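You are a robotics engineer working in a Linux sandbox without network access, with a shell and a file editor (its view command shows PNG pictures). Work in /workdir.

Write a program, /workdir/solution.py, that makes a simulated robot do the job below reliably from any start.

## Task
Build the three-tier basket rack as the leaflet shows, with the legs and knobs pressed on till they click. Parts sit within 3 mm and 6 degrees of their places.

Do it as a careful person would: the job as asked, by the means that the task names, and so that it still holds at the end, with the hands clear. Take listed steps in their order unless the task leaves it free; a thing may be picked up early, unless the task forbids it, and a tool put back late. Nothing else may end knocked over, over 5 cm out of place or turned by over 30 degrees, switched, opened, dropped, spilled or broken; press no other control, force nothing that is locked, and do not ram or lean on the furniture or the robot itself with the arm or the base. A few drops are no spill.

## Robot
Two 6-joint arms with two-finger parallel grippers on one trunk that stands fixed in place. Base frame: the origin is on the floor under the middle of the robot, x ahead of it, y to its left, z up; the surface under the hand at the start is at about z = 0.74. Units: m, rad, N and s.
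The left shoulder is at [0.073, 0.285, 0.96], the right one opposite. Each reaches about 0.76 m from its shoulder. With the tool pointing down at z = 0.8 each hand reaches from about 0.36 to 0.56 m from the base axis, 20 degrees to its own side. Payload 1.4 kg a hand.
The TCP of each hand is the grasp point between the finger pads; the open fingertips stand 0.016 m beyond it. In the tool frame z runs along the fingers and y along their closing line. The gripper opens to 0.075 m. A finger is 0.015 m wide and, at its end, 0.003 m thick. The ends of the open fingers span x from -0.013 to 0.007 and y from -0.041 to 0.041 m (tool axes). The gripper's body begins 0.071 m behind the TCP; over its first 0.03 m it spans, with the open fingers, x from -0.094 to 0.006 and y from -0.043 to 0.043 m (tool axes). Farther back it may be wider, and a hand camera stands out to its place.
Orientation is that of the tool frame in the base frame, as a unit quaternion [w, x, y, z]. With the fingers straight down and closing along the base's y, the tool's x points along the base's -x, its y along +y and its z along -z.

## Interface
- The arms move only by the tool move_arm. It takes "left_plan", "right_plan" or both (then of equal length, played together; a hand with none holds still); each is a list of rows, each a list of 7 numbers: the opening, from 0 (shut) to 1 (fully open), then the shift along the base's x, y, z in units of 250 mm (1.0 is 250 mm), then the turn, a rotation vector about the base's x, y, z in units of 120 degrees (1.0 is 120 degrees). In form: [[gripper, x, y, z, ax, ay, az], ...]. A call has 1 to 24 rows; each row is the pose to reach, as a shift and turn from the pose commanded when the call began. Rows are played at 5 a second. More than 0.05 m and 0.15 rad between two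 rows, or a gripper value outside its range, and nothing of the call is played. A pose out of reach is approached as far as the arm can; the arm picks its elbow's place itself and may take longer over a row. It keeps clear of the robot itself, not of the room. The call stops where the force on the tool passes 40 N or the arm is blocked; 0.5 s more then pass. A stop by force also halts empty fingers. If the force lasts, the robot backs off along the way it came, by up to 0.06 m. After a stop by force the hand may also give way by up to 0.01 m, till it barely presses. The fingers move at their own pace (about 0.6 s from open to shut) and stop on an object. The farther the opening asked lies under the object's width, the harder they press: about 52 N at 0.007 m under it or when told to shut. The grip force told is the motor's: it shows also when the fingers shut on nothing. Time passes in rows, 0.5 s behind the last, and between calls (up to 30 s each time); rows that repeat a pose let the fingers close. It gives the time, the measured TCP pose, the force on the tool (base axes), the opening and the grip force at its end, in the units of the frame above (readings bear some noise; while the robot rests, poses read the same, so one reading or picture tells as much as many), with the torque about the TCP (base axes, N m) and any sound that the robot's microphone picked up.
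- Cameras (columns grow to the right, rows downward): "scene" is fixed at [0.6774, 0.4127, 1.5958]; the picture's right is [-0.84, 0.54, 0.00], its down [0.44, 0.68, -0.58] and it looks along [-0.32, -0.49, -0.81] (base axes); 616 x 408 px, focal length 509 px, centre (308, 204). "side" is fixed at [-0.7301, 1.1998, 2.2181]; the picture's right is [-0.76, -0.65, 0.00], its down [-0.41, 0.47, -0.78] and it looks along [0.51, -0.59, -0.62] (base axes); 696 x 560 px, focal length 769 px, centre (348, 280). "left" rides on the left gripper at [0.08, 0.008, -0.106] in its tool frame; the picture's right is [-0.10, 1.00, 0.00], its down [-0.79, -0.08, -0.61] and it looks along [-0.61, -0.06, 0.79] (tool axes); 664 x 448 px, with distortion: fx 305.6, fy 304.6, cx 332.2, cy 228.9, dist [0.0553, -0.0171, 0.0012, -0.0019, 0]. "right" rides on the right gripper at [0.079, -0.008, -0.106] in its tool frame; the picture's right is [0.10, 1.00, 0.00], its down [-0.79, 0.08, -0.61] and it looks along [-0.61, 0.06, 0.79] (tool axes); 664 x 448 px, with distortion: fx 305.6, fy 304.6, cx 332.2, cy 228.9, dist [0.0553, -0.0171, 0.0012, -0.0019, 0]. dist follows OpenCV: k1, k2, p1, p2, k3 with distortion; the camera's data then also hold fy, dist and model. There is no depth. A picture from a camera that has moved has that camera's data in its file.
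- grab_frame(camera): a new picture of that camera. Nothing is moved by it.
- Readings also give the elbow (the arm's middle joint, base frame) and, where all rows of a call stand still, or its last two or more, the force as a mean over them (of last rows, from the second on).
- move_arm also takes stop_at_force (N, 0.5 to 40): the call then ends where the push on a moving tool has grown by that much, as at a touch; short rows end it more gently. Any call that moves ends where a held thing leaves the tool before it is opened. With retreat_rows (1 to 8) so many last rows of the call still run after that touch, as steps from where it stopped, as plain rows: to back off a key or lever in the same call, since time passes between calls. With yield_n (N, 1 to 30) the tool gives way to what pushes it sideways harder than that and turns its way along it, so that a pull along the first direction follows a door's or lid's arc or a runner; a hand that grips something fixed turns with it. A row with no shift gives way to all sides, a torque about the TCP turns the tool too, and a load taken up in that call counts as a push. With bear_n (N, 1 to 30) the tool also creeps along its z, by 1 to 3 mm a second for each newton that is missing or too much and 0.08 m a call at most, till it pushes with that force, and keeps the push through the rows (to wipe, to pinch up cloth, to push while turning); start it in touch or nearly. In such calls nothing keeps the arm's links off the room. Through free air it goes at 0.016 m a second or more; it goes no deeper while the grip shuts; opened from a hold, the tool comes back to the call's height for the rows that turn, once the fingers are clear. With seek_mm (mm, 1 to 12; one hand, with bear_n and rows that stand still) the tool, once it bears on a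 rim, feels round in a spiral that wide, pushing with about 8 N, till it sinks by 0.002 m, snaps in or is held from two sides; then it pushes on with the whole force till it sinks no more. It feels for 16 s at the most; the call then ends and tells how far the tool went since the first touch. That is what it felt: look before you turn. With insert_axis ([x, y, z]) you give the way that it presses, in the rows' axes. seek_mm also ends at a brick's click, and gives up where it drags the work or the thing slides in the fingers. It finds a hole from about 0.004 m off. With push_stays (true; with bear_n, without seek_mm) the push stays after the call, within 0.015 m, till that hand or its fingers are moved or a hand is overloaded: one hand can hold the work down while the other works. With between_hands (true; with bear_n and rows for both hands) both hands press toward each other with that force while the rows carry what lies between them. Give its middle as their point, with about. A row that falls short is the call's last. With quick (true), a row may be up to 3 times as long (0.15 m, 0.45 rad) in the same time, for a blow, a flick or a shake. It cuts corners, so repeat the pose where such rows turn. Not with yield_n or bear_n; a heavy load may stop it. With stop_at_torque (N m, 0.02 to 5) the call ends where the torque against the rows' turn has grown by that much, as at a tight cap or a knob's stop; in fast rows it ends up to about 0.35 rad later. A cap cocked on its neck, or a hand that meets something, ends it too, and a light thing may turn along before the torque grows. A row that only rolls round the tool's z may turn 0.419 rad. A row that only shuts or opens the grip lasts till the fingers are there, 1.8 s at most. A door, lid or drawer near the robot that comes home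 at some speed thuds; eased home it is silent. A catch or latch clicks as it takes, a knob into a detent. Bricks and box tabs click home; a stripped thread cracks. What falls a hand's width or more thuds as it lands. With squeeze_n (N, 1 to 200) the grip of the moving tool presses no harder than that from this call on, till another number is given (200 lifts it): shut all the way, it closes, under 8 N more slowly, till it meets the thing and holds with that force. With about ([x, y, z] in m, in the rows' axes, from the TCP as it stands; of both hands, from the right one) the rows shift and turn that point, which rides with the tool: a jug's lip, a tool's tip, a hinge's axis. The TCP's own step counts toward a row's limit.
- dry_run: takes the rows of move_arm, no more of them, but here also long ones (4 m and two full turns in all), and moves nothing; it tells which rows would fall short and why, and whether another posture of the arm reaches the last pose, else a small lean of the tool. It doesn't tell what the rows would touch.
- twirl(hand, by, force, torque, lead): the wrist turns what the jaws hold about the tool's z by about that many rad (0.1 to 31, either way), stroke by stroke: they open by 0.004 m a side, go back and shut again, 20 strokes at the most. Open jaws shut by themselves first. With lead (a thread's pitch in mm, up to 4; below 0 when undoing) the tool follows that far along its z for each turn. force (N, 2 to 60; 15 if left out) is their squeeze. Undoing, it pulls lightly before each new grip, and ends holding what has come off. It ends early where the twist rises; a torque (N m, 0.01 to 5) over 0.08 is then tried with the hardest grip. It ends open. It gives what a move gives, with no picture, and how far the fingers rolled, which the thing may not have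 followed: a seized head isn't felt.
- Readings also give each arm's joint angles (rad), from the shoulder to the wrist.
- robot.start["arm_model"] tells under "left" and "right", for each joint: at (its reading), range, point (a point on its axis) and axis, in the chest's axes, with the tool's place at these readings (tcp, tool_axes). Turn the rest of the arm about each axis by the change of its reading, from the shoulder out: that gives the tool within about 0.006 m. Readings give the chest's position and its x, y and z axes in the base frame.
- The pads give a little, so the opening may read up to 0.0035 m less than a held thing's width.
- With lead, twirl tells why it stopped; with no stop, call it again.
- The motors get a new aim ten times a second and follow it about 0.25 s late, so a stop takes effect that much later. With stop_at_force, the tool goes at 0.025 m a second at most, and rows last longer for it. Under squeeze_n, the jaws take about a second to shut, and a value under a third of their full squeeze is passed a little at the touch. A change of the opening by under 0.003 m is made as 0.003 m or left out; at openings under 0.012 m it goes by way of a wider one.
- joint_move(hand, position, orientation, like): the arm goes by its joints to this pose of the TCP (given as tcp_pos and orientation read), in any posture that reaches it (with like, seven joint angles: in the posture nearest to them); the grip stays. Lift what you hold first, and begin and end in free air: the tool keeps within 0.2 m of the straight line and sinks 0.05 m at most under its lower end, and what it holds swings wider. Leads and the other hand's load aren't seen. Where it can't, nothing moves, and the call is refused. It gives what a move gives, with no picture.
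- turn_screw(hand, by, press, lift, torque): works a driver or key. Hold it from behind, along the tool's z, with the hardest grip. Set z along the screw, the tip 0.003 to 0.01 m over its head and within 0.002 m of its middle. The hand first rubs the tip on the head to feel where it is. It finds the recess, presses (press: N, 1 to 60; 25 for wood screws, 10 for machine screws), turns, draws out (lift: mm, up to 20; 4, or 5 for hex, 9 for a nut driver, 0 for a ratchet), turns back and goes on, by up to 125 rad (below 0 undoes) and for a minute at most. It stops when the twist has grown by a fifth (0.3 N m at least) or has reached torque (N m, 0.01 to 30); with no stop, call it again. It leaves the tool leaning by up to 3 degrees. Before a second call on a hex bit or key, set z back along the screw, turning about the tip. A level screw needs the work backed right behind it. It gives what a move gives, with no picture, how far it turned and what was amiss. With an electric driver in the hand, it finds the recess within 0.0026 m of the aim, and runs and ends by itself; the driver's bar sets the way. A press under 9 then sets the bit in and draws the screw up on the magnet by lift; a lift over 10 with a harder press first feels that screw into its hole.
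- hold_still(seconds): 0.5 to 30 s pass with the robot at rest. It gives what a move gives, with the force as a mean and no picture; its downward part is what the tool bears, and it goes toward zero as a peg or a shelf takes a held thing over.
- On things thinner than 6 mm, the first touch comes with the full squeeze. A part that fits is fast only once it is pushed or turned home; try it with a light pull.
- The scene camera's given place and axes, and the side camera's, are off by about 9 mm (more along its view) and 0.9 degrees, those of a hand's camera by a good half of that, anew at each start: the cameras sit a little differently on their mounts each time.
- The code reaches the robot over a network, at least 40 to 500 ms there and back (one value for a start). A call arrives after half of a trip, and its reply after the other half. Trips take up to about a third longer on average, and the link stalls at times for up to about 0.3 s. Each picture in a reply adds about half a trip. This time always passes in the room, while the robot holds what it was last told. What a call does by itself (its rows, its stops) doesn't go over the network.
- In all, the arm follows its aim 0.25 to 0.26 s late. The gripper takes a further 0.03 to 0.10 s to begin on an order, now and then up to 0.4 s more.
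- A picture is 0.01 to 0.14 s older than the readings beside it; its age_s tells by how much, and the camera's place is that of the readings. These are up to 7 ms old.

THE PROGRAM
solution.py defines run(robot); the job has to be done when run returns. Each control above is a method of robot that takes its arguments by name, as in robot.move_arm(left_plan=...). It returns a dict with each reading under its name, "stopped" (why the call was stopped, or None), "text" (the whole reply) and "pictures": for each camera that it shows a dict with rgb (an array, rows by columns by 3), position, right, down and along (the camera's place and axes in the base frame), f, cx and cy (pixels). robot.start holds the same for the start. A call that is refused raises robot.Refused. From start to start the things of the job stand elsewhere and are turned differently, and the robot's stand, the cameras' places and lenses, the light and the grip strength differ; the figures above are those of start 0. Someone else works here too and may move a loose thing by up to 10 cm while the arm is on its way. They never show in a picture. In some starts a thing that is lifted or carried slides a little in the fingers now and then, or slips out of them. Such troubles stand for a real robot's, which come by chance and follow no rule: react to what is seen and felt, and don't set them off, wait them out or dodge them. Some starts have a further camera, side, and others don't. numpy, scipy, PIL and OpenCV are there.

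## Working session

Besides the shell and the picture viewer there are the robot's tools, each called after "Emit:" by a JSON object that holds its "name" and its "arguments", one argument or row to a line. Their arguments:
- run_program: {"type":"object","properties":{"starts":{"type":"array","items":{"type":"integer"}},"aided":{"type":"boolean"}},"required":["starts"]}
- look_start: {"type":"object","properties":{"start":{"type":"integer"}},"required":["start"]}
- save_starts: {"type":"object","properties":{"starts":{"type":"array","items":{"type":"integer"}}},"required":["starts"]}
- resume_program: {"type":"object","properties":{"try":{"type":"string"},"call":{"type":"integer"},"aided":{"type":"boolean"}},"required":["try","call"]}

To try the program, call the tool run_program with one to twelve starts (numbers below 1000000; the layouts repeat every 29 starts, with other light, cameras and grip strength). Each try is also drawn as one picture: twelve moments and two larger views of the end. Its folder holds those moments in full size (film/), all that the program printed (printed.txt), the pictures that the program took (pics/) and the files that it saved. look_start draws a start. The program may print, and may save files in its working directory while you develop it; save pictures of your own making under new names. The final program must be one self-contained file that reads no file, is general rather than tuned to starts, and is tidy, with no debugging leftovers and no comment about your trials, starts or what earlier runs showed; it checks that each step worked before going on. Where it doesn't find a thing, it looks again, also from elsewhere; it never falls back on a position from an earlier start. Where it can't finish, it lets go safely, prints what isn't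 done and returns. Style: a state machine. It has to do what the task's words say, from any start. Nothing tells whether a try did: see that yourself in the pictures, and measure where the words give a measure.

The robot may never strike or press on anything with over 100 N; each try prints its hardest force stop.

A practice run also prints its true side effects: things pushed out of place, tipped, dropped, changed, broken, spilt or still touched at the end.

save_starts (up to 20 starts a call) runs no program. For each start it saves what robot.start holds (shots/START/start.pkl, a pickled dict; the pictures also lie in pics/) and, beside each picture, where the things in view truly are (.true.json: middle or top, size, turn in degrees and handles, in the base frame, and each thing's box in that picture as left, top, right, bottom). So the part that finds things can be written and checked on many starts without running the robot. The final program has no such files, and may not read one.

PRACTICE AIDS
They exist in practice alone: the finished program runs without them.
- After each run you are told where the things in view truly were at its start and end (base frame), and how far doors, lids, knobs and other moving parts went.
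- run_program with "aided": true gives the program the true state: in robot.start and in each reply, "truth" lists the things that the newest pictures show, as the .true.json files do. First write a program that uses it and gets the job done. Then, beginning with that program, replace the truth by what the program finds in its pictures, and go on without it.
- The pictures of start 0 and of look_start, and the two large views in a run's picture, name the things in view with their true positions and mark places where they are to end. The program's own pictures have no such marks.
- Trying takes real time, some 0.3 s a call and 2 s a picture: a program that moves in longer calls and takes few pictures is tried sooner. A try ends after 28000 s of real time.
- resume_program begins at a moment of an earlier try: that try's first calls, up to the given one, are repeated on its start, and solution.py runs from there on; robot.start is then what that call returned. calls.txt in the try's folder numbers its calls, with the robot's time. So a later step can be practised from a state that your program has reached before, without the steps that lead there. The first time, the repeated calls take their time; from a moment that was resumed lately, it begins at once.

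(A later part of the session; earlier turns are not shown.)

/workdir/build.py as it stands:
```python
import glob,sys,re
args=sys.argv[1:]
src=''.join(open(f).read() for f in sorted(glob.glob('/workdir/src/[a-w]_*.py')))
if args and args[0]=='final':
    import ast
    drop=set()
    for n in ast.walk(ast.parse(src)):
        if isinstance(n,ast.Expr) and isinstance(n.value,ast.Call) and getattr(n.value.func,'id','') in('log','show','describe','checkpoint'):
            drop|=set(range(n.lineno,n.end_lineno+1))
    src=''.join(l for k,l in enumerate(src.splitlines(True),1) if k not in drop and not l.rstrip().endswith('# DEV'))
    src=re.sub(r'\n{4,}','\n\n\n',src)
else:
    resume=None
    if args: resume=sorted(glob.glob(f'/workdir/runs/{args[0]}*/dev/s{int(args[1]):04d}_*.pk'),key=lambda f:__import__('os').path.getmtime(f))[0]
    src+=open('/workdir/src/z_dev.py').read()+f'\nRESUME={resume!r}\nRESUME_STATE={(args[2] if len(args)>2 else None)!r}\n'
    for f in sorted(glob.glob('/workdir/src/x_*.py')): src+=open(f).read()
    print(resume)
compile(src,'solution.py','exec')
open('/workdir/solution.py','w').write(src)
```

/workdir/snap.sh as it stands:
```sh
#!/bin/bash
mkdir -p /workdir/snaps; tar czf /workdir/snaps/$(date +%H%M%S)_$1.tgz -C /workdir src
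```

```bash
cd /workdir && (CAP=250 timeout 560 python3 sim.py '[19,20,21,22,23]' > tmp/s1.txt 2>&1 & CAP=250 timeout 560 python3 sim.py '[24,25,26,27,28]' > tmp/s2.txt 2>&1; wait); cat tmp/s1.txt tmp/s2.txt; cat sim.py
```

```text
19 0 site [0.44 0.03] aside 3 rake 0 pass 4 maxput 1.8 cpu 42  []
20 0 site [0.43 0.  ] aside 10 rake 7 pass 7 maxput 3.1 cpu 79  ['there is no room to rake the leg nearer', 'there is no room to grip the cup that way']
21 0 site [ 0.43 -0.05] aside 4 rake 0 pass 4 maxput 2.2 cpu 34  []
22 0 site [0.43 0.03] aside 4 rake 0 pass 3 maxput 2.4 cpu 33  ['there is no room to grip the cup that way']
23 0 site [ 0.42 -0.08] aside 11 rake 11 pass 3 maxput 3.4 cpu 56  ['there is no room to grip the leg that way']
24 0 site [ 0.46 -0.03] aside 9 rake 4 pass 6 maxput 1.7 cpu 44  []
25 0 site [ 0.43 -0.06] aside 8 rake 2 pass 4 maxput 2.6 cpu 52  ['there is no room to rake the leg nearer', 'there is no room to grip the leg that way']
26 0 site [ 0.44 -0.03] aside 4 rake 0 pass 4 maxput 1.7 cpu 40  []
27 0 site [0.43 0.01] aside 6 rake 0 pass 5 maxput 1.2 cpu 30  []
28 0 site [ 0.41 -0.06] aside 4 rake 0 pass 6 maxput 2.0 cpu 40  []
exec(open('sv.py').read())
import io
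SR=np.random.default_rng(0)
def draw(self,arm,path,shake):
    arm.q=np.array(path[-1]); arm.aim=arm.q-arm.sag
    arm.update(); ST['len']+=length_of(path)
Rig.draw=draw
def grip(self,arm,opening): arm.opening=arm.width=opening
Rig.grip=grip
def push(self,arm,q,point,force,shake=0): self.clicks+=np.linalg.norm(force)>10
Rig.push=push
Rig.look=lambda self,arm:None
_pinch=Hands.pinch
def pinch(self,arm,part,grasp,place):
    self.rig.grip=lambda a,o: setattr(a,'width',grasp.width); _pinch(self,arm,part,grasp,place); del self.rig.grip
Hands.pinch=pinch
if os.environ.get('FORCE'): force_drags([1,2,3,4,5,6,7,8,9])
Hands.find_held=lambda s,v,a:True
Hands.sight=lambda s,a,seat=None,held=True:None
Hands.peek=lambda s,a,seat:None
Hands.check=lambda s,a,p,seat:True
Hands.look_across=lambda s,a,seat:None
def focus(s,a,p,l=0):
    if p.parent is None and not p.built and not hasattr(p,'jolted'):
        m=p.middle(); p.jolted=True; p.place=pose(m+[*SR.normal(0,2.5*MM,2),0])@flat_pose(0,0,0,SR.normal(0,2*DEG))@pose(-m)@p.place
Scout.focus=focus
def search(s):
    for p in s.world.parts: p.credits=1
Scout.search=search
Scout.observe=lambda s,v,f=None:None
class OK: edges=score=shown=1
locate=lambda *a:OK
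_rake=Hands.rake
def rake(self,stroke):
    part=stroke.at; _rake(self,stroke)
    d=(stroke.tools[2]-stroke.tools[1])[:3,3]*SR.uniform(0.5,0.9)
    m=part.middle(); part.place=pose(m+d)@flat_pose(0,0,0,SR.normal(0,0.2))@pose(-m)@part.place; part.credits=1; self.world.parts.append(part)
Hands.rake=rake
ST={}
def perturb(job,n):
    W=job.world
    for _ in range(n):
        p=job.foreman.loose_parts()[SR.integers(len(job.foreman.loose_parts()))]; old=p.place
        for _ in range(100):
            a=SR.uniform(0,6.28); m=apply(old,p.shape.middle); p.place=pose(m+SR.uniform(.03,.1)*np.array([math.cos(a),math.sin(a),0]))@flat_pose(0,0,0,SR.normal(0,0.5))@pose(-m)@old
            pts=apply(p.place,floor_points(p.kind))
            if W.bare(pts).all() and pts[:,0].min()>W.near and min(np.linalg.norm((p.middle()-a.foot)[:2]) for a in W.arms)<.69 and all(cdist(pts[:,:2],apply(o.world(),floor_points(o.kind))[:,:2]).min()>.014 for o in W.parts if o is not p): break
        else: p.place=old
def simulate(S,seed=0,verbose=False):
    global SR,print
    job=true_world(S); job.scout.searches=0; job.mated=False; job.trouble=None; SR=np.random.default_rng(seed+S); job.looks=0; job.troubles=job.detours=0
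    if seed: perturb(job,4)
    RANDOM.bit_generator.state=np.random.default_rng(seed).bit_generator.state
    ST.update(len=0); out=io.StringIO(); DEV['log']=out; t0=time.process_time()
    say=print; print=lambda *a: log('PRINT',*a)
    import signal
    def late(*a): raise TimeoutError
    signal.signal(signal.SIGALRM,late); signal.alarm(int(os.environ.get('CAP',270)))
    try: job.run(job.decide)
    except Exception: log('CRASH',traceback.format_exc())
    signal.alarm(0); print=say; L=out.getvalue().split('\n'); open(f'tmp/sim_{S}_{seed}.txt','w').write(out.getvalue())
    P=[l for l in L if ' PLAN ' in l]; pr=[l.split('PRINT ')[1] for l in L if 'PRINT' in l]
    mx=max([float(x[1:]) for l in P if 'SEAT' in l for x in l.split('SEAT')[1].split()[1:2]]+[0])
    print(S,seed,'site',job.foreman.site.place[:2,3],'aside',sum(' spot ' in l for l in P)-1,'rake',sum('RAKE' in l for l in P),'pass',sum('pass' in l for l in P),'maxput',mx,f'cpu {time.process_time()-t0:.0f}','CRASH'*('CRASH' in out.getvalue()),[p[:60] for p in dict.fromkeys(pr) if p!='The rack is built.'],flush=True)
    return job
if __name__=='__main__':
    for S in eval(sys.argv[1]): simulate(S,int(sys.argv[2]) if len(sys.argv)>2 else 0)
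```

```bash
cd /workdir && grep -hE "SEAT [lr] c(2\.[3-9]|3)" tmp/sim_{3,5,10,11,15,20,22,23,25}_0.txt | cut -c1-220; grep -c "Not done" tmp/sim_*_0.txt | grep -v ":0"
```

```text
[56 0s 158c] PLAN black knob r c0.9 at[ 570. -183.  762.] tilt27 ->  SEAT r c3.2 at[ 396. -177. 1006.] tilt27 grasp [ 2.  0. 22.] [-0.45  0.   -0.89]
[58 0s 235c] PLAN blue cup l c0.8 at[ 368. -181.  768.] tilt27 ->  SEAT l c2.6 at[430. 129. 970.] tilt27 grasp [ 0. -2. 28.] [ 0.    0.45 -0.89]
[26 0s 43c] PLAN blue cup r c0.9 at[322.   6. 768.] tilt18 ->  SEAT r c3.1 at[ 450. -145.  970.] tilt18 grasp [ 0. -2. 28.] [ 0.    0.31 -0.95]
[57 0s 79c] PLAN white leg l c1.3 at[406. 169. 757.] tilt36 ->  SEAT l c2.7 at[363.  86. 931.] tilt54 grasp [ 7.  0. 48.] [-0.81  0.   -0.59]
[48 0s 278c] PLAN blue cup r c0.8 at[ 333. -193.  767.] tilt36 ->  SEAT r c2.4 at[434.  66. 969.] tilt36 grasp [  3. -17.  27.] [-0.59  0.   -0.81]
[51 0s 99c] PLAN white leg r c1.3 at[562.  14. 757.] tilt36 ->  SEAT r c3.1 at[485. -85. 830.] tilt54 grasp [ 7.  0. 48.] [-0.81  0.   -0.59]
[57 0s 189c] PLAN blue cup l c1.0 at[ 320. -176.  772.] tilt18 ->  SEAT l c2.4 at[429. 155. 974.] tilt18 grasp [  0. -13.  32.] [ 0.    0.31 -0.95]
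[26 0s 234c] PLAN white leg r c1.5 at[ 557. -143.  760.] tilt27 ->  SEAT r c2.3 at[470.  18. 896.] tilt63 grasp [-11.   0.  13.] [ 0.89  0.   -0.45]
[26 0s 237c] PLAN white leg r c1.4 at[ 547. -540.  757.] tilt36 ->  SEAT r c2.7 at[ 354. -161.  931.] tilt54 grasp [ 7.  0. 48.] [-0.81  0.   -0.59]
[26 0s 242c] PLAN black knob r c1.4 at[ 601. -196.  757.] tilt36 ->  SEAT r c3.4 at[ 478. -172. 1004.] tilt54 grasp [ 6.  0. 20.] [-0.81  0.   -0.59]
[56 0s 96c] PLAN blue cup r c0.6 at[ 378. -480.  767.] tilt36 ->  SEAT r c2.6 at[426.  69. 969.] tilt36 grasp [  3. -17.  27.] [-0.59  0.   -0.81]
```

```bash
cd /workdir && python3 build.py final && python3 lint.py 120 && ./snap.sh final035 && cp solution.py snaps/solution_final035.py && grep -nE "open\(|pickle|imwrite|DEV|log\(|show\(|truth|aided|sleep|import " solution.py | grep -v "view.open\|self.open" ; echo ---; grep -nE "#" solution.py | grep -v "# ------" ; echo ---; grep -niE "start [0-9]|trial|earlier run|tried|practice|layout" solution.py
```

```text
lines 3219 long Counter()
unused run
undefined []
12:import itertools
13:import math
14:import re
16:import cv2
17:import numpy as np
18:from scipy import ndimage
19:from scipy.spatial import ConvexHull, cKDTree
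20:from scipy.spatial.distance import cdist
21:from scipy.spatial.transform import Rotation
540:        colours = np.log(sample(cv2.GaussianBlur(self.rgb, (0, 0), 1), pixels[ok][None])[0] + 3)
553:            r, g, b = cv2.split(np.log(cv2.GaussianBlur(self.rgb, (0, 0), 0.8) / self.table + 0.06) - 0.058)
---
284:HOLED = ("green", "yellow", "red", "blue", "black")  # colours in whose patches small holes are filled
285:COLOURS = {  # tests on light, blueness, redness, and on the first two against the bench nearby
381:# z, back, front, inner and outer face of a finger whose pad lies at y = 0 (tool axes, mm)
735:# What parts the true tool from the motors' readings: six joint offsets, the sag of two wrist joints, the shift and
736:# lean of the arm's foot, and the shift of the TCP. These are the values expected before anything has been seen.
1361:        plain &= ((stats[:, 4] > 0.05 * plain.size) | (light > -0.12))[labels]  # a dim island is some other thing
2673:                    if seat.clicks:  # pressing may have shifted the rack
---
1118:    search is a reach in pixels, or a lattice of nudges to be tried on the first free node."""
1291:        tried, best = [], None
1293:            if score < max(0.4, options[0][0] - 0.18) or len(tried) == 4:
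1295:            if any(kind.alike(place, other) for other in tried):
1297:            tried.append(place)
2907:        tried, spots = [stance.place[:3, 3] for stance in self.failures if isinstance(stance.at, Seat)], []
2910:            failed = any(np.linalg.norm(place[:3, 3] - at) < part.shape.radius for at in tried)
```

```bash
cd /workdir && sed -n 60,425p solution.py
```

```text
def pose(p=(0, 0, 0), r=None):
    t = np.eye(4)
    t[:3, 3] = p
    if r is not None:
        t[:3, :3] = r
    return t


def flat_pose(x, y, z, yaw):
    return pose((x, y, z), rot(EZ * yaw))


def inv(t):
    return pose(-t[:3, :3].T @ t[:3, 3], t[:3, :3].T)


def apply(t, points):
    return np.asarray(points) @ t[:3, :3].T + t[:3, 3]


def nudge(t, d):
    """Pose t shifted by d[:3] and turned about its own origin by d[3:], both in its parent's axes."""
    return pose(t[:3, 3] + d[:3], rot(d[3:]) @ t[:3, :3])


def gap(a, b):
    """The nudge that takes pose b to pose a."""
    return np.concatenate([a[:3, 3] - b[:3, 3], rotvec(a[:3, :3] @ b[:3, :3].T)])


def size_of(way):
    """The length of a nudge, a degree counting about as much as a millimetre."""
    return np.linalg.norm(way * [1, 1, 1, 0.05, 0.05, 0.05])


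def yaw_of(t):
    return math.atan2(t[1, 0], t[0, 0])


def wrap(angle, period=2 * math.pi):
    return (angle + period / 2) % period - period / 2


def angle_between(a, b):
    return math.atan2(np.linalg.norm(cross(a, b)), np.dot(a, b))


def turn_onto(a, b):
    """The least rotation that takes direction a to direction b."""
    return rot(unit(cross(a, b)) * angle_between(a, b))


def quaternion_pose(position, q):
    return pose(position, Rotation.from_quat([q[1], q[2], q[3], q[0]]).as_matrix())


def turns(angle, axis):
    """Rotation matrices about the x, y or z axis (0, 1, 2) for an array of angles."""
    r = np.zeros(np.shape(angle) + (3, 3))
    i, j = (axis + 1) % 3, (axis + 2) % 3
    r[..., axis, axis] = 1
    r[..., i, i] = r[..., j, j] = np.cos(angle)
    r[..., j, i] = np.sin(angle)
    r[..., i, j] = -r[..., j, i]
    return r


def poses(positions, rotations):
    t = np.zeros(np.broadcast_shapes(np.shape(positions)[:-1], np.shape(rotations)[:-2]) + (4, 4))
    t[..., :3, :3], t[..., :3, 3], t[..., 3, 3] = rotations, positions, 1
    return t


# ---------------------------------------------------------------- shapes

def ring(x, y, z, radius, count=16):
    a = np.arange(count) * 2 * math.pi / count
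    return np.stack([x + radius * np.cos(a), y + radius * np.sin(a), np.full(count, float(z))], 1)


class Shape:
    """A union of convex solids, upright cylinders and domes, with sample points on its edges (sizes in mm)."""

    def __init__(self, step=2.0):
        self.step = step
        self.hulls, self.cylinders, self.domes, self.pieces = [], [], [], []
        self.points, self.tangents, self.limbs = [], [], []

    def line(self, a, b):
        a, b = np.array(a, float), np.array(b, float)
        n = int(np.linalg.norm(b - a) / self.step)
        for k in range(n):
            self.points.append(a + (b - a) * (k + 0.5) / n)
            self.tangents.append(unit(b - a))

    def circle(self, x, y, z, radius):
        n = int(2 * math.pi * radius / self.step * 1.3)
        for a in np.arange(n) * 2 * math.pi / n:
            self.points.append([x + radius * math.cos(a), y + radius * math.sin(a), z])
            self.tangents.append([-math.sin(a), math.cos(a), 0])

    def hull(self, corners):
        corners = np.array(corners, float)
        planes = ConvexHull(corners).equations
        self.hulls.append(planes[np.unique(planes.round(4), axis=0, return_index=True)[1]])
        self.pieces.append(corners * MM)

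    def prism(self, near, far, edges=True):
        self.hull(list(near) + list(far))
        for k in range(len(near) if edges else 0):
            self.line(near[k - 1], near[k])
            self.line(far[k - 1], far[k])
            self.line(near[k], far[k])

    def box(self, xs, ys, zs, edges=True):
        plan = [(xs[0], ys[0]), (xs[1], ys[0]), (xs[1], ys[1]), (xs[0], ys[1])]
        self.prism([(x, y, zs[0]) for x, y in plan], [(x, y, zs[1]) for x, y in plan], edges)

    def cylinder(self, x, y, zs, radius, rims=(True, True)):
        self.cylinders.append((x, y, zs[0], zs[1], radius))
        self.pieces.append(np.vstack([ring(x, y, z, radius) for z in zs]) * MM)
        n = int((zs[1] - zs[0]) / self.step * 1.3)
        self.limbs += [(x, y, zs[0] + (zs[1] - zs[0]) * (k + 0.5) / n, radius) for k in range(n)]
        for z, rim in zip(zs, rims):
            if rim:
                self.circle(x, y, z, radius)

    def dome(self, z, radius, height):
        """An ellipsoid on the z axis."""
        self.domes.append((np.array([0, 0, z]) * MM, np.array([radius, radius, height]) * MM))
        self.pieces.append(np.vstack([ring(0, 0, z + height * math.sin(a), radius * math.cos(a))
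                                      for a in np.arange(0, 81, 20) * DEG]) * MM)

    def finish(self):
        most = max([len(h) for h in self.hulls], default=0)
        self.hulls = np.array([np.vstack([h] + [h[:1]] * (most - len(h))) * [1, 1, 1, MM] for h in self.hulls])
        self.cylinders = np.array(self.cylinders, float).reshape(-1, 5) * MM
        self.points = np.array(self.points, float).reshape(-1, 3) * MM
        self.tangents = np.array(self.tangents, float).reshape(-1, 3)
        self.limbs = np.array(self.limbs, float).reshape(-1, 4) * MM
        self.corners = np.vstack(self.pieces)
        self.low, self.high = self.corners.min(0), self.corners.max(0)
        self.middle = (self.low + self.high) / 2
        self.radius = np.linalg.norm(self.high - self.middle)
        return self

    def edges(self, eye):
        """Points and tangents of the sharp edges, and of the round surfaces' outlines as seen from eye."""
        points, tangents = [self.points], [self.tangents]
        if len(self.limbs):
            axis, radius = self.limbs[:, :3], self.limbs[:, 3:]
            to_eye = (eye - axis) * [1, 1, 0]
            cos = np.minimum(radius / np.maximum(np.linalg.norm(to_eye, axis=1, keepdims=True), 1e-6), 1)
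            for side in (-1, 1):
                aside = side * cross(EZ, unit(to_eye))
                points.append(axis + radius * (unit(to_eye) * cos + aside * np.sqrt(1 - cos ** 2)))
                tangents.append(np.tile(EZ, (len(axis), 1)))
        for centre, radii in self.domes:
            to_eye = (eye - centre) / radii
            cos, around = min(1 / np.linalg.norm(to_eye), 1), ring(0, 0, 0, 1, 70) @ turn_onto(EZ, to_eye).T
            points.append(centre + (unit(to_eye) * cos + around * math.sqrt(1 - cos * cos)) * radii)
            tangents.append(unit(cross(to_eye, around) * radii))
        return np.vstack(points), np.vstack(tangents)

    def in_sight(self, eye):
        """The edge points and tangents that the shape itself doesn't hide from eye."""
        points, tangents = self.edges(eye)
        ok = self.hit(eye, points - eye) > 1 - 0.0005 / np.linalg.norm(points - eye, axis=1)
        return points[ok], tangents[ok]

    def hit(self, eye, rays):
        """For each ray eye + t * ray, the least t at which it meets the shape (inf for none)."""
        first = np.full(len(rays), np.inf)
        to_middle = self.middle - eye
        miss = to_middle @ to_middle - (rays @ to_middle) ** 2 / (rays * rays).sum(1)
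        near = np.flatnonzero(miss < self.radius ** 2)
        if not len(near):
            return first
        d = rays[near]
        best = np.full(len(d), np.inf)
        with np.errstate(divide="ignore", invalid="ignore"):
            for planes in self.hulls:
                rate = planes[:, :3] @ d.T
                t = -(planes[:, :3] @ eye + planes[:, 3])[:, None] / rate
                enter, leave = np.where(rate < 0, t, 0).max(0), np.where(rate > 0, t, np.inf).min(0)
                best = np.where(enter < leave, np.minimum(best, enter), best)
            a = d[:, 0] ** 2 + d[:, 1] ** 2
            for x, y, z0, z1, radius in self.cylinders:
                ox, oy = eye[0] - x, eye[1] - y
                b = d[:, 0] * ox + d[:, 1] * oy
                root = np.sqrt(b * b - a * (ox * ox + oy * oy - radius * radius))
                t0, t1 = (z0 - eye[2]) / d[:, 2], (z1 - eye[2]) / d[:, 2]
                enter = np.maximum(np.maximum((-b - root) / a, np.minimum(t0, t1)), 0)
                leave = np.minimum((-b + root) / a, np.maximum(t0, t1))
                best = np.where(enter < leave, np.minimum(best, enter), best)
            for centre, radii in self.domes:
                o, e = (eye - centre) / radii, d / radii
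                a, b = (e * e).sum(1), e @ o
                best = np.fmin(best, (-b - np.sqrt(b * b - a * (o @ o - 1))) / a)
        first[near] = best
        return first

    def distance(self, points):
        """About how far each point lies outside the shape (below 0 inside)."""
        best = np.full(len(points), np.inf)
        for planes in self.hulls:
            depth = planes[:, :3] @ points.T + planes[:, 3:]
            most = depth.max(0)
            if len(planes) == 6:
                most = np.where(most > 0, np.sqrt((np.maximum(depth, 0) ** 2).sum(0)), most)
            best = np.minimum(best, most)
        for x, y, z0, z1, radius in self.cylinders:
            across = np.hypot(points[:, 0] - x, points[:, 1] - y) - radius
            along = np.maximum(z0 - points[:, 2], points[:, 2] - z1)
            best = np.minimum(best, np.where((across > 0) & (along > 0), np.hypot(across, along),
                                             np.maximum(across, along)))
        for centre, radii in self.domes:
            best = np.minimum(best, (np.linalg.norm((points - centre) / radii, axis=1) - 1) * radii[2])
        return best


# ---------------------------------------------------------------- the parts

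TABLE = 0.74
HOLED = ("green", "yellow", "red", "blue", "black")  # colours in whose patches small holes are filled
COLOURS = {  # tests on light, blueness, redness, and on the first two against the bench nearby
    "green": lambda light, blue, red, lift, tint: [(0.15 * np.clip(light + 0.6, 0, 0.4) - red - 0.16) / 0.1,
                                                   (0.2 - blue - red * 0.2) / 0.1],
    "red": lambda light, blue, red, lift, tint: [(red - 0.45) / 0.15],
    "yellow": lambda light, blue, red, lift, tint: [(-blue - 0.5) / 0.2, (0.42 - red) / 0.08, (red + 0.1) / 0.08,
                                                    (-blue - 2.6 * red) / 0.1],
    "blue": lambda light, blue, red, lift, tint: [(blue - 0.45) / 0.15],
    "wood": lambda light, blue, red, lift, tint: [(-blue - 0.13) / 0.06, (red - 0.07) / 0.04, (0.5 - red) / 0.08,
                                                  (blue + 3.2 * red) / 0.08, (-blue - 0.6 * red) / 0.08],
    "black": lambda light, blue, red, lift, tint: [(2.4 * np.clip(blue, 0, 0.25) - light - 0.85) / 0.2,
                                                   (blue + 0.24) / 0.08, (0.5 - blue) / 0.1,
                                                   (0.21 - np.abs(red + 0.03)) / 0.06],
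    "white": lambda light, blue, red, lift, tint: [(tint - 0.032) / 0.02 + lift / 0.16, (0.16 - blue) / 0.03,
                                                   (0.085 - np.abs(red)) / 0.03, (light + 0.55) / 0.15,
                                                   (tint + 0.04) / 0.03],
    "dark": lambda light, blue, red, lift, tint: [(-lift - 0.4) / 0.15],
    "bench": lambda light, blue, red, lift, tint: [(0.04 - np.abs(tint)) / 0.015, (0.05 - np.abs(red)) / 0.02,
                                                   (light + 0.7) / 0.15],
}


def basket_shape(post=10.9, deck=41.5, stud=5.4, top=53.6, wx=94.55, wy=64.55, wall=3.1, rim=41.9, floor=5.9):
    s = Shape(2.5)
    for i in (-1, 1):
        for j in (-1, 1):
            s.cylinder(i * 90, j * 60, (0, deck), post)
            s.cylinder(i * 90, j * 60, (deck, top - 1.2), stud)
            s.cylinder(i * 90, j * 60, (top - 1.2, top), stud - 1.2, (False, True))
        s.box((-90, 90), (i * wy, i * (wy - wall)), (1.8, rim))
        s.box((i * wx, i * (wx - wall)), (-60, 60), (1.8, rim))
        s.box((-5, 5), (i * 56, i * 62), (floor, 39), edges=False)
    s.box((wall - wx, wx - wall), (wall - wy, wy - wall), (1.8, floor))
    return s.finish()


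def leg_shape(radius=10.0, body=59.7, stud=5.5, top=71.7, bevel=1.2):
    s = Shape(1.5)
    s.cylinder(0, 0, (0, body), radius)
    s.cylinder(0, 0, (body, top - bevel), stud, (True, False))
    s.circle(0, 0, 0, 7.2)
    s.cylinder(0, 0, (top - bevel, top), stud - bevel, (False, True))
    return s.finish()


def knob_shape(radius=10.68, side=16.0, top=24.0):
    s = Shape(1.0)
    s.cylinder(0, 0, (0, side), radius, (True, False))
    s.dome(side, radius, top - side)
    return s.finish()


def divider_shape(half=60.6, thick=1.5, top=34.0, tab=46.0, tab_foot=22.0, tab_top=16.0):
    s = Shape(2.0)
    s.box((-half, half), (-thick, thick), (0, top), edges=False)
    grip = [(-tab_foot, top), (tab_foot, top), (tab_top, tab), (-tab_top, tab)]
    s.prism(*[[(x, y, z) for x, z in grip] for y in (-thick, thick)], edges=False)
    side = [(half, 0), (half, top), (tab_foot, top), (tab_top, tab)]
    outline = side + [(-x, z) for x, z in side[::-1]]
    for k, (x, z) in enumerate(outline):
        for y in (-thick, thick):
            s.line((x, y, z), (outline[k - 1][0], y, outline[k - 1][1]))
        s.line((x, -thick, z), (x, thick, z))
    return s.finish()


def holder_shape(half=67.8, wide=50.0, base=7.6, pitch=36.0, pocket=6.9, top=21.7, length=66.5):
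    s = Shape(2.5)
    s.box((-half, half), (-wide, wide), (0, base))
    for y in (-pitch, 0, pitch):
        s.box((-length, length), (y - pocket, y + pocket), (base, top))
    return s.finish()


def cup_shape(half=29.0, deep=18.0, wall=3.0, rim=36.8, top=44.6, reach=25.1, lip=3.0, low=25.8, under=41.6):
    s = Shape(2.0)
    s.box((-half, half), (-deep, wall - deep), (0, rim), edges=False)
    s.box((-half, half), (deep - wall, deep), (0, top), edges=False)
    for i in (-1, 1):
        s.box((i * half, i * (half - wall)), (-deep, deep), (0, rim), edges=False)
    s.box((-half, half), (-deep, deep), (0, wall), edges=False)
    s.box((-half, half), (deep - wall, reach), (under, top), edges=False)
    s.box((-half, half), (reach - lip, reach), (low, top), edges=False)
    side = [(-deep, rim), (-deep, 0), (deep, 0), (deep, under), (reach - lip, under), (reach - lip, low), (reach, low),
            (reach, top), (deep - wall, top), (deep - wall, rim)]
    for k, (y, z) in enumerate(side):
        for x in (-half, half):
            s.line((x, y, z), (x, *side[k - 1]))
    for y, z in side[:-1]:
        s.line((-half, y, z), (half, y, z))
    inner = half - wall
    s.line((-inner, wall - deep, rim), (inner, wall - deep, rim))
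    for x in (-inner, inner):
        s.line((x, wall - deep, rim), (x, deep - wall, rim))
    return s.finish()


# z, back, front, inner and outer face of a finger whose pad lies at y = 0 (tool axes, mm)
FINGER = np.array([(-62, -78.0, 7.7, 4.1, 26.2), (-50, -65.0, 7.56, 2.9, 21.28), (-40, -54.0, 7.45, 1.95, 17.18),
                   (-30, -43.25, 7.34, 1.0, 13.09), (-20, -32.65, 7.23, 0, 8.99), (-13, -28.15, 7.15, 0, 6.24),
                   (-5, -23.05, 7.07, 0, 4.84), (3, -17.75, 6.98, 0, 3.5), (10, -11.35, 6.9, 0, 2.31),
                   (13.6, -8.2, 6.75, 0, 1.7)])


def finger_shape(side):
    s = Shape(1.0)
    cuts = [[(x, side * y, z) for x, y in ((back, inner), (back, outer), (front, outer), (front, inner))]
            for z, back, front, inner, outer in FINGER]
    for k, (near, far) in enumerate(zip(cuts, cuts[1:])):
        s.prism(near, far, edges=False)
        if 0 < k < 8:
            s.line(near[2], far[2])
        if k > 3:
            s.line(near[0], far[0])
    s.line(cuts[-1][2], cuts[-1][3])
    return s.finish()


def palm_shape():
    s = Shape()
    for y in range(-52, 52, 13):
        s.box((-92, 9), (y, y + 13), (-100, -62), edges=False)
    return s.finish()


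def trunk_shape():
    s = Shape(50)
    s.box((-130, 170), (-440, 440), (760, 835), edges=False)
    s.cylinder(-50, 0, (830, 1600), 55)
    for side in (-1, 1):
        s.cylinder(60, side * 300, (830, 1000), 55)
    return s.finish()


FINGERS = {side: finger_shape(side) for side in (-1, 1)}
PALM = palm_shape()
TRUNK = trunk_shape()


# ---------------------------------------------------------------- vision

class Node:
```

```bash
cd /workdir && wc -l solution.py && cmp solution.py snaps/solution_final035.py && echo same && python3 lint.py 120 | tail -5
```

```text
3218 solution.py
same
lines 3219 long Counter()
unused run
undefined []
```

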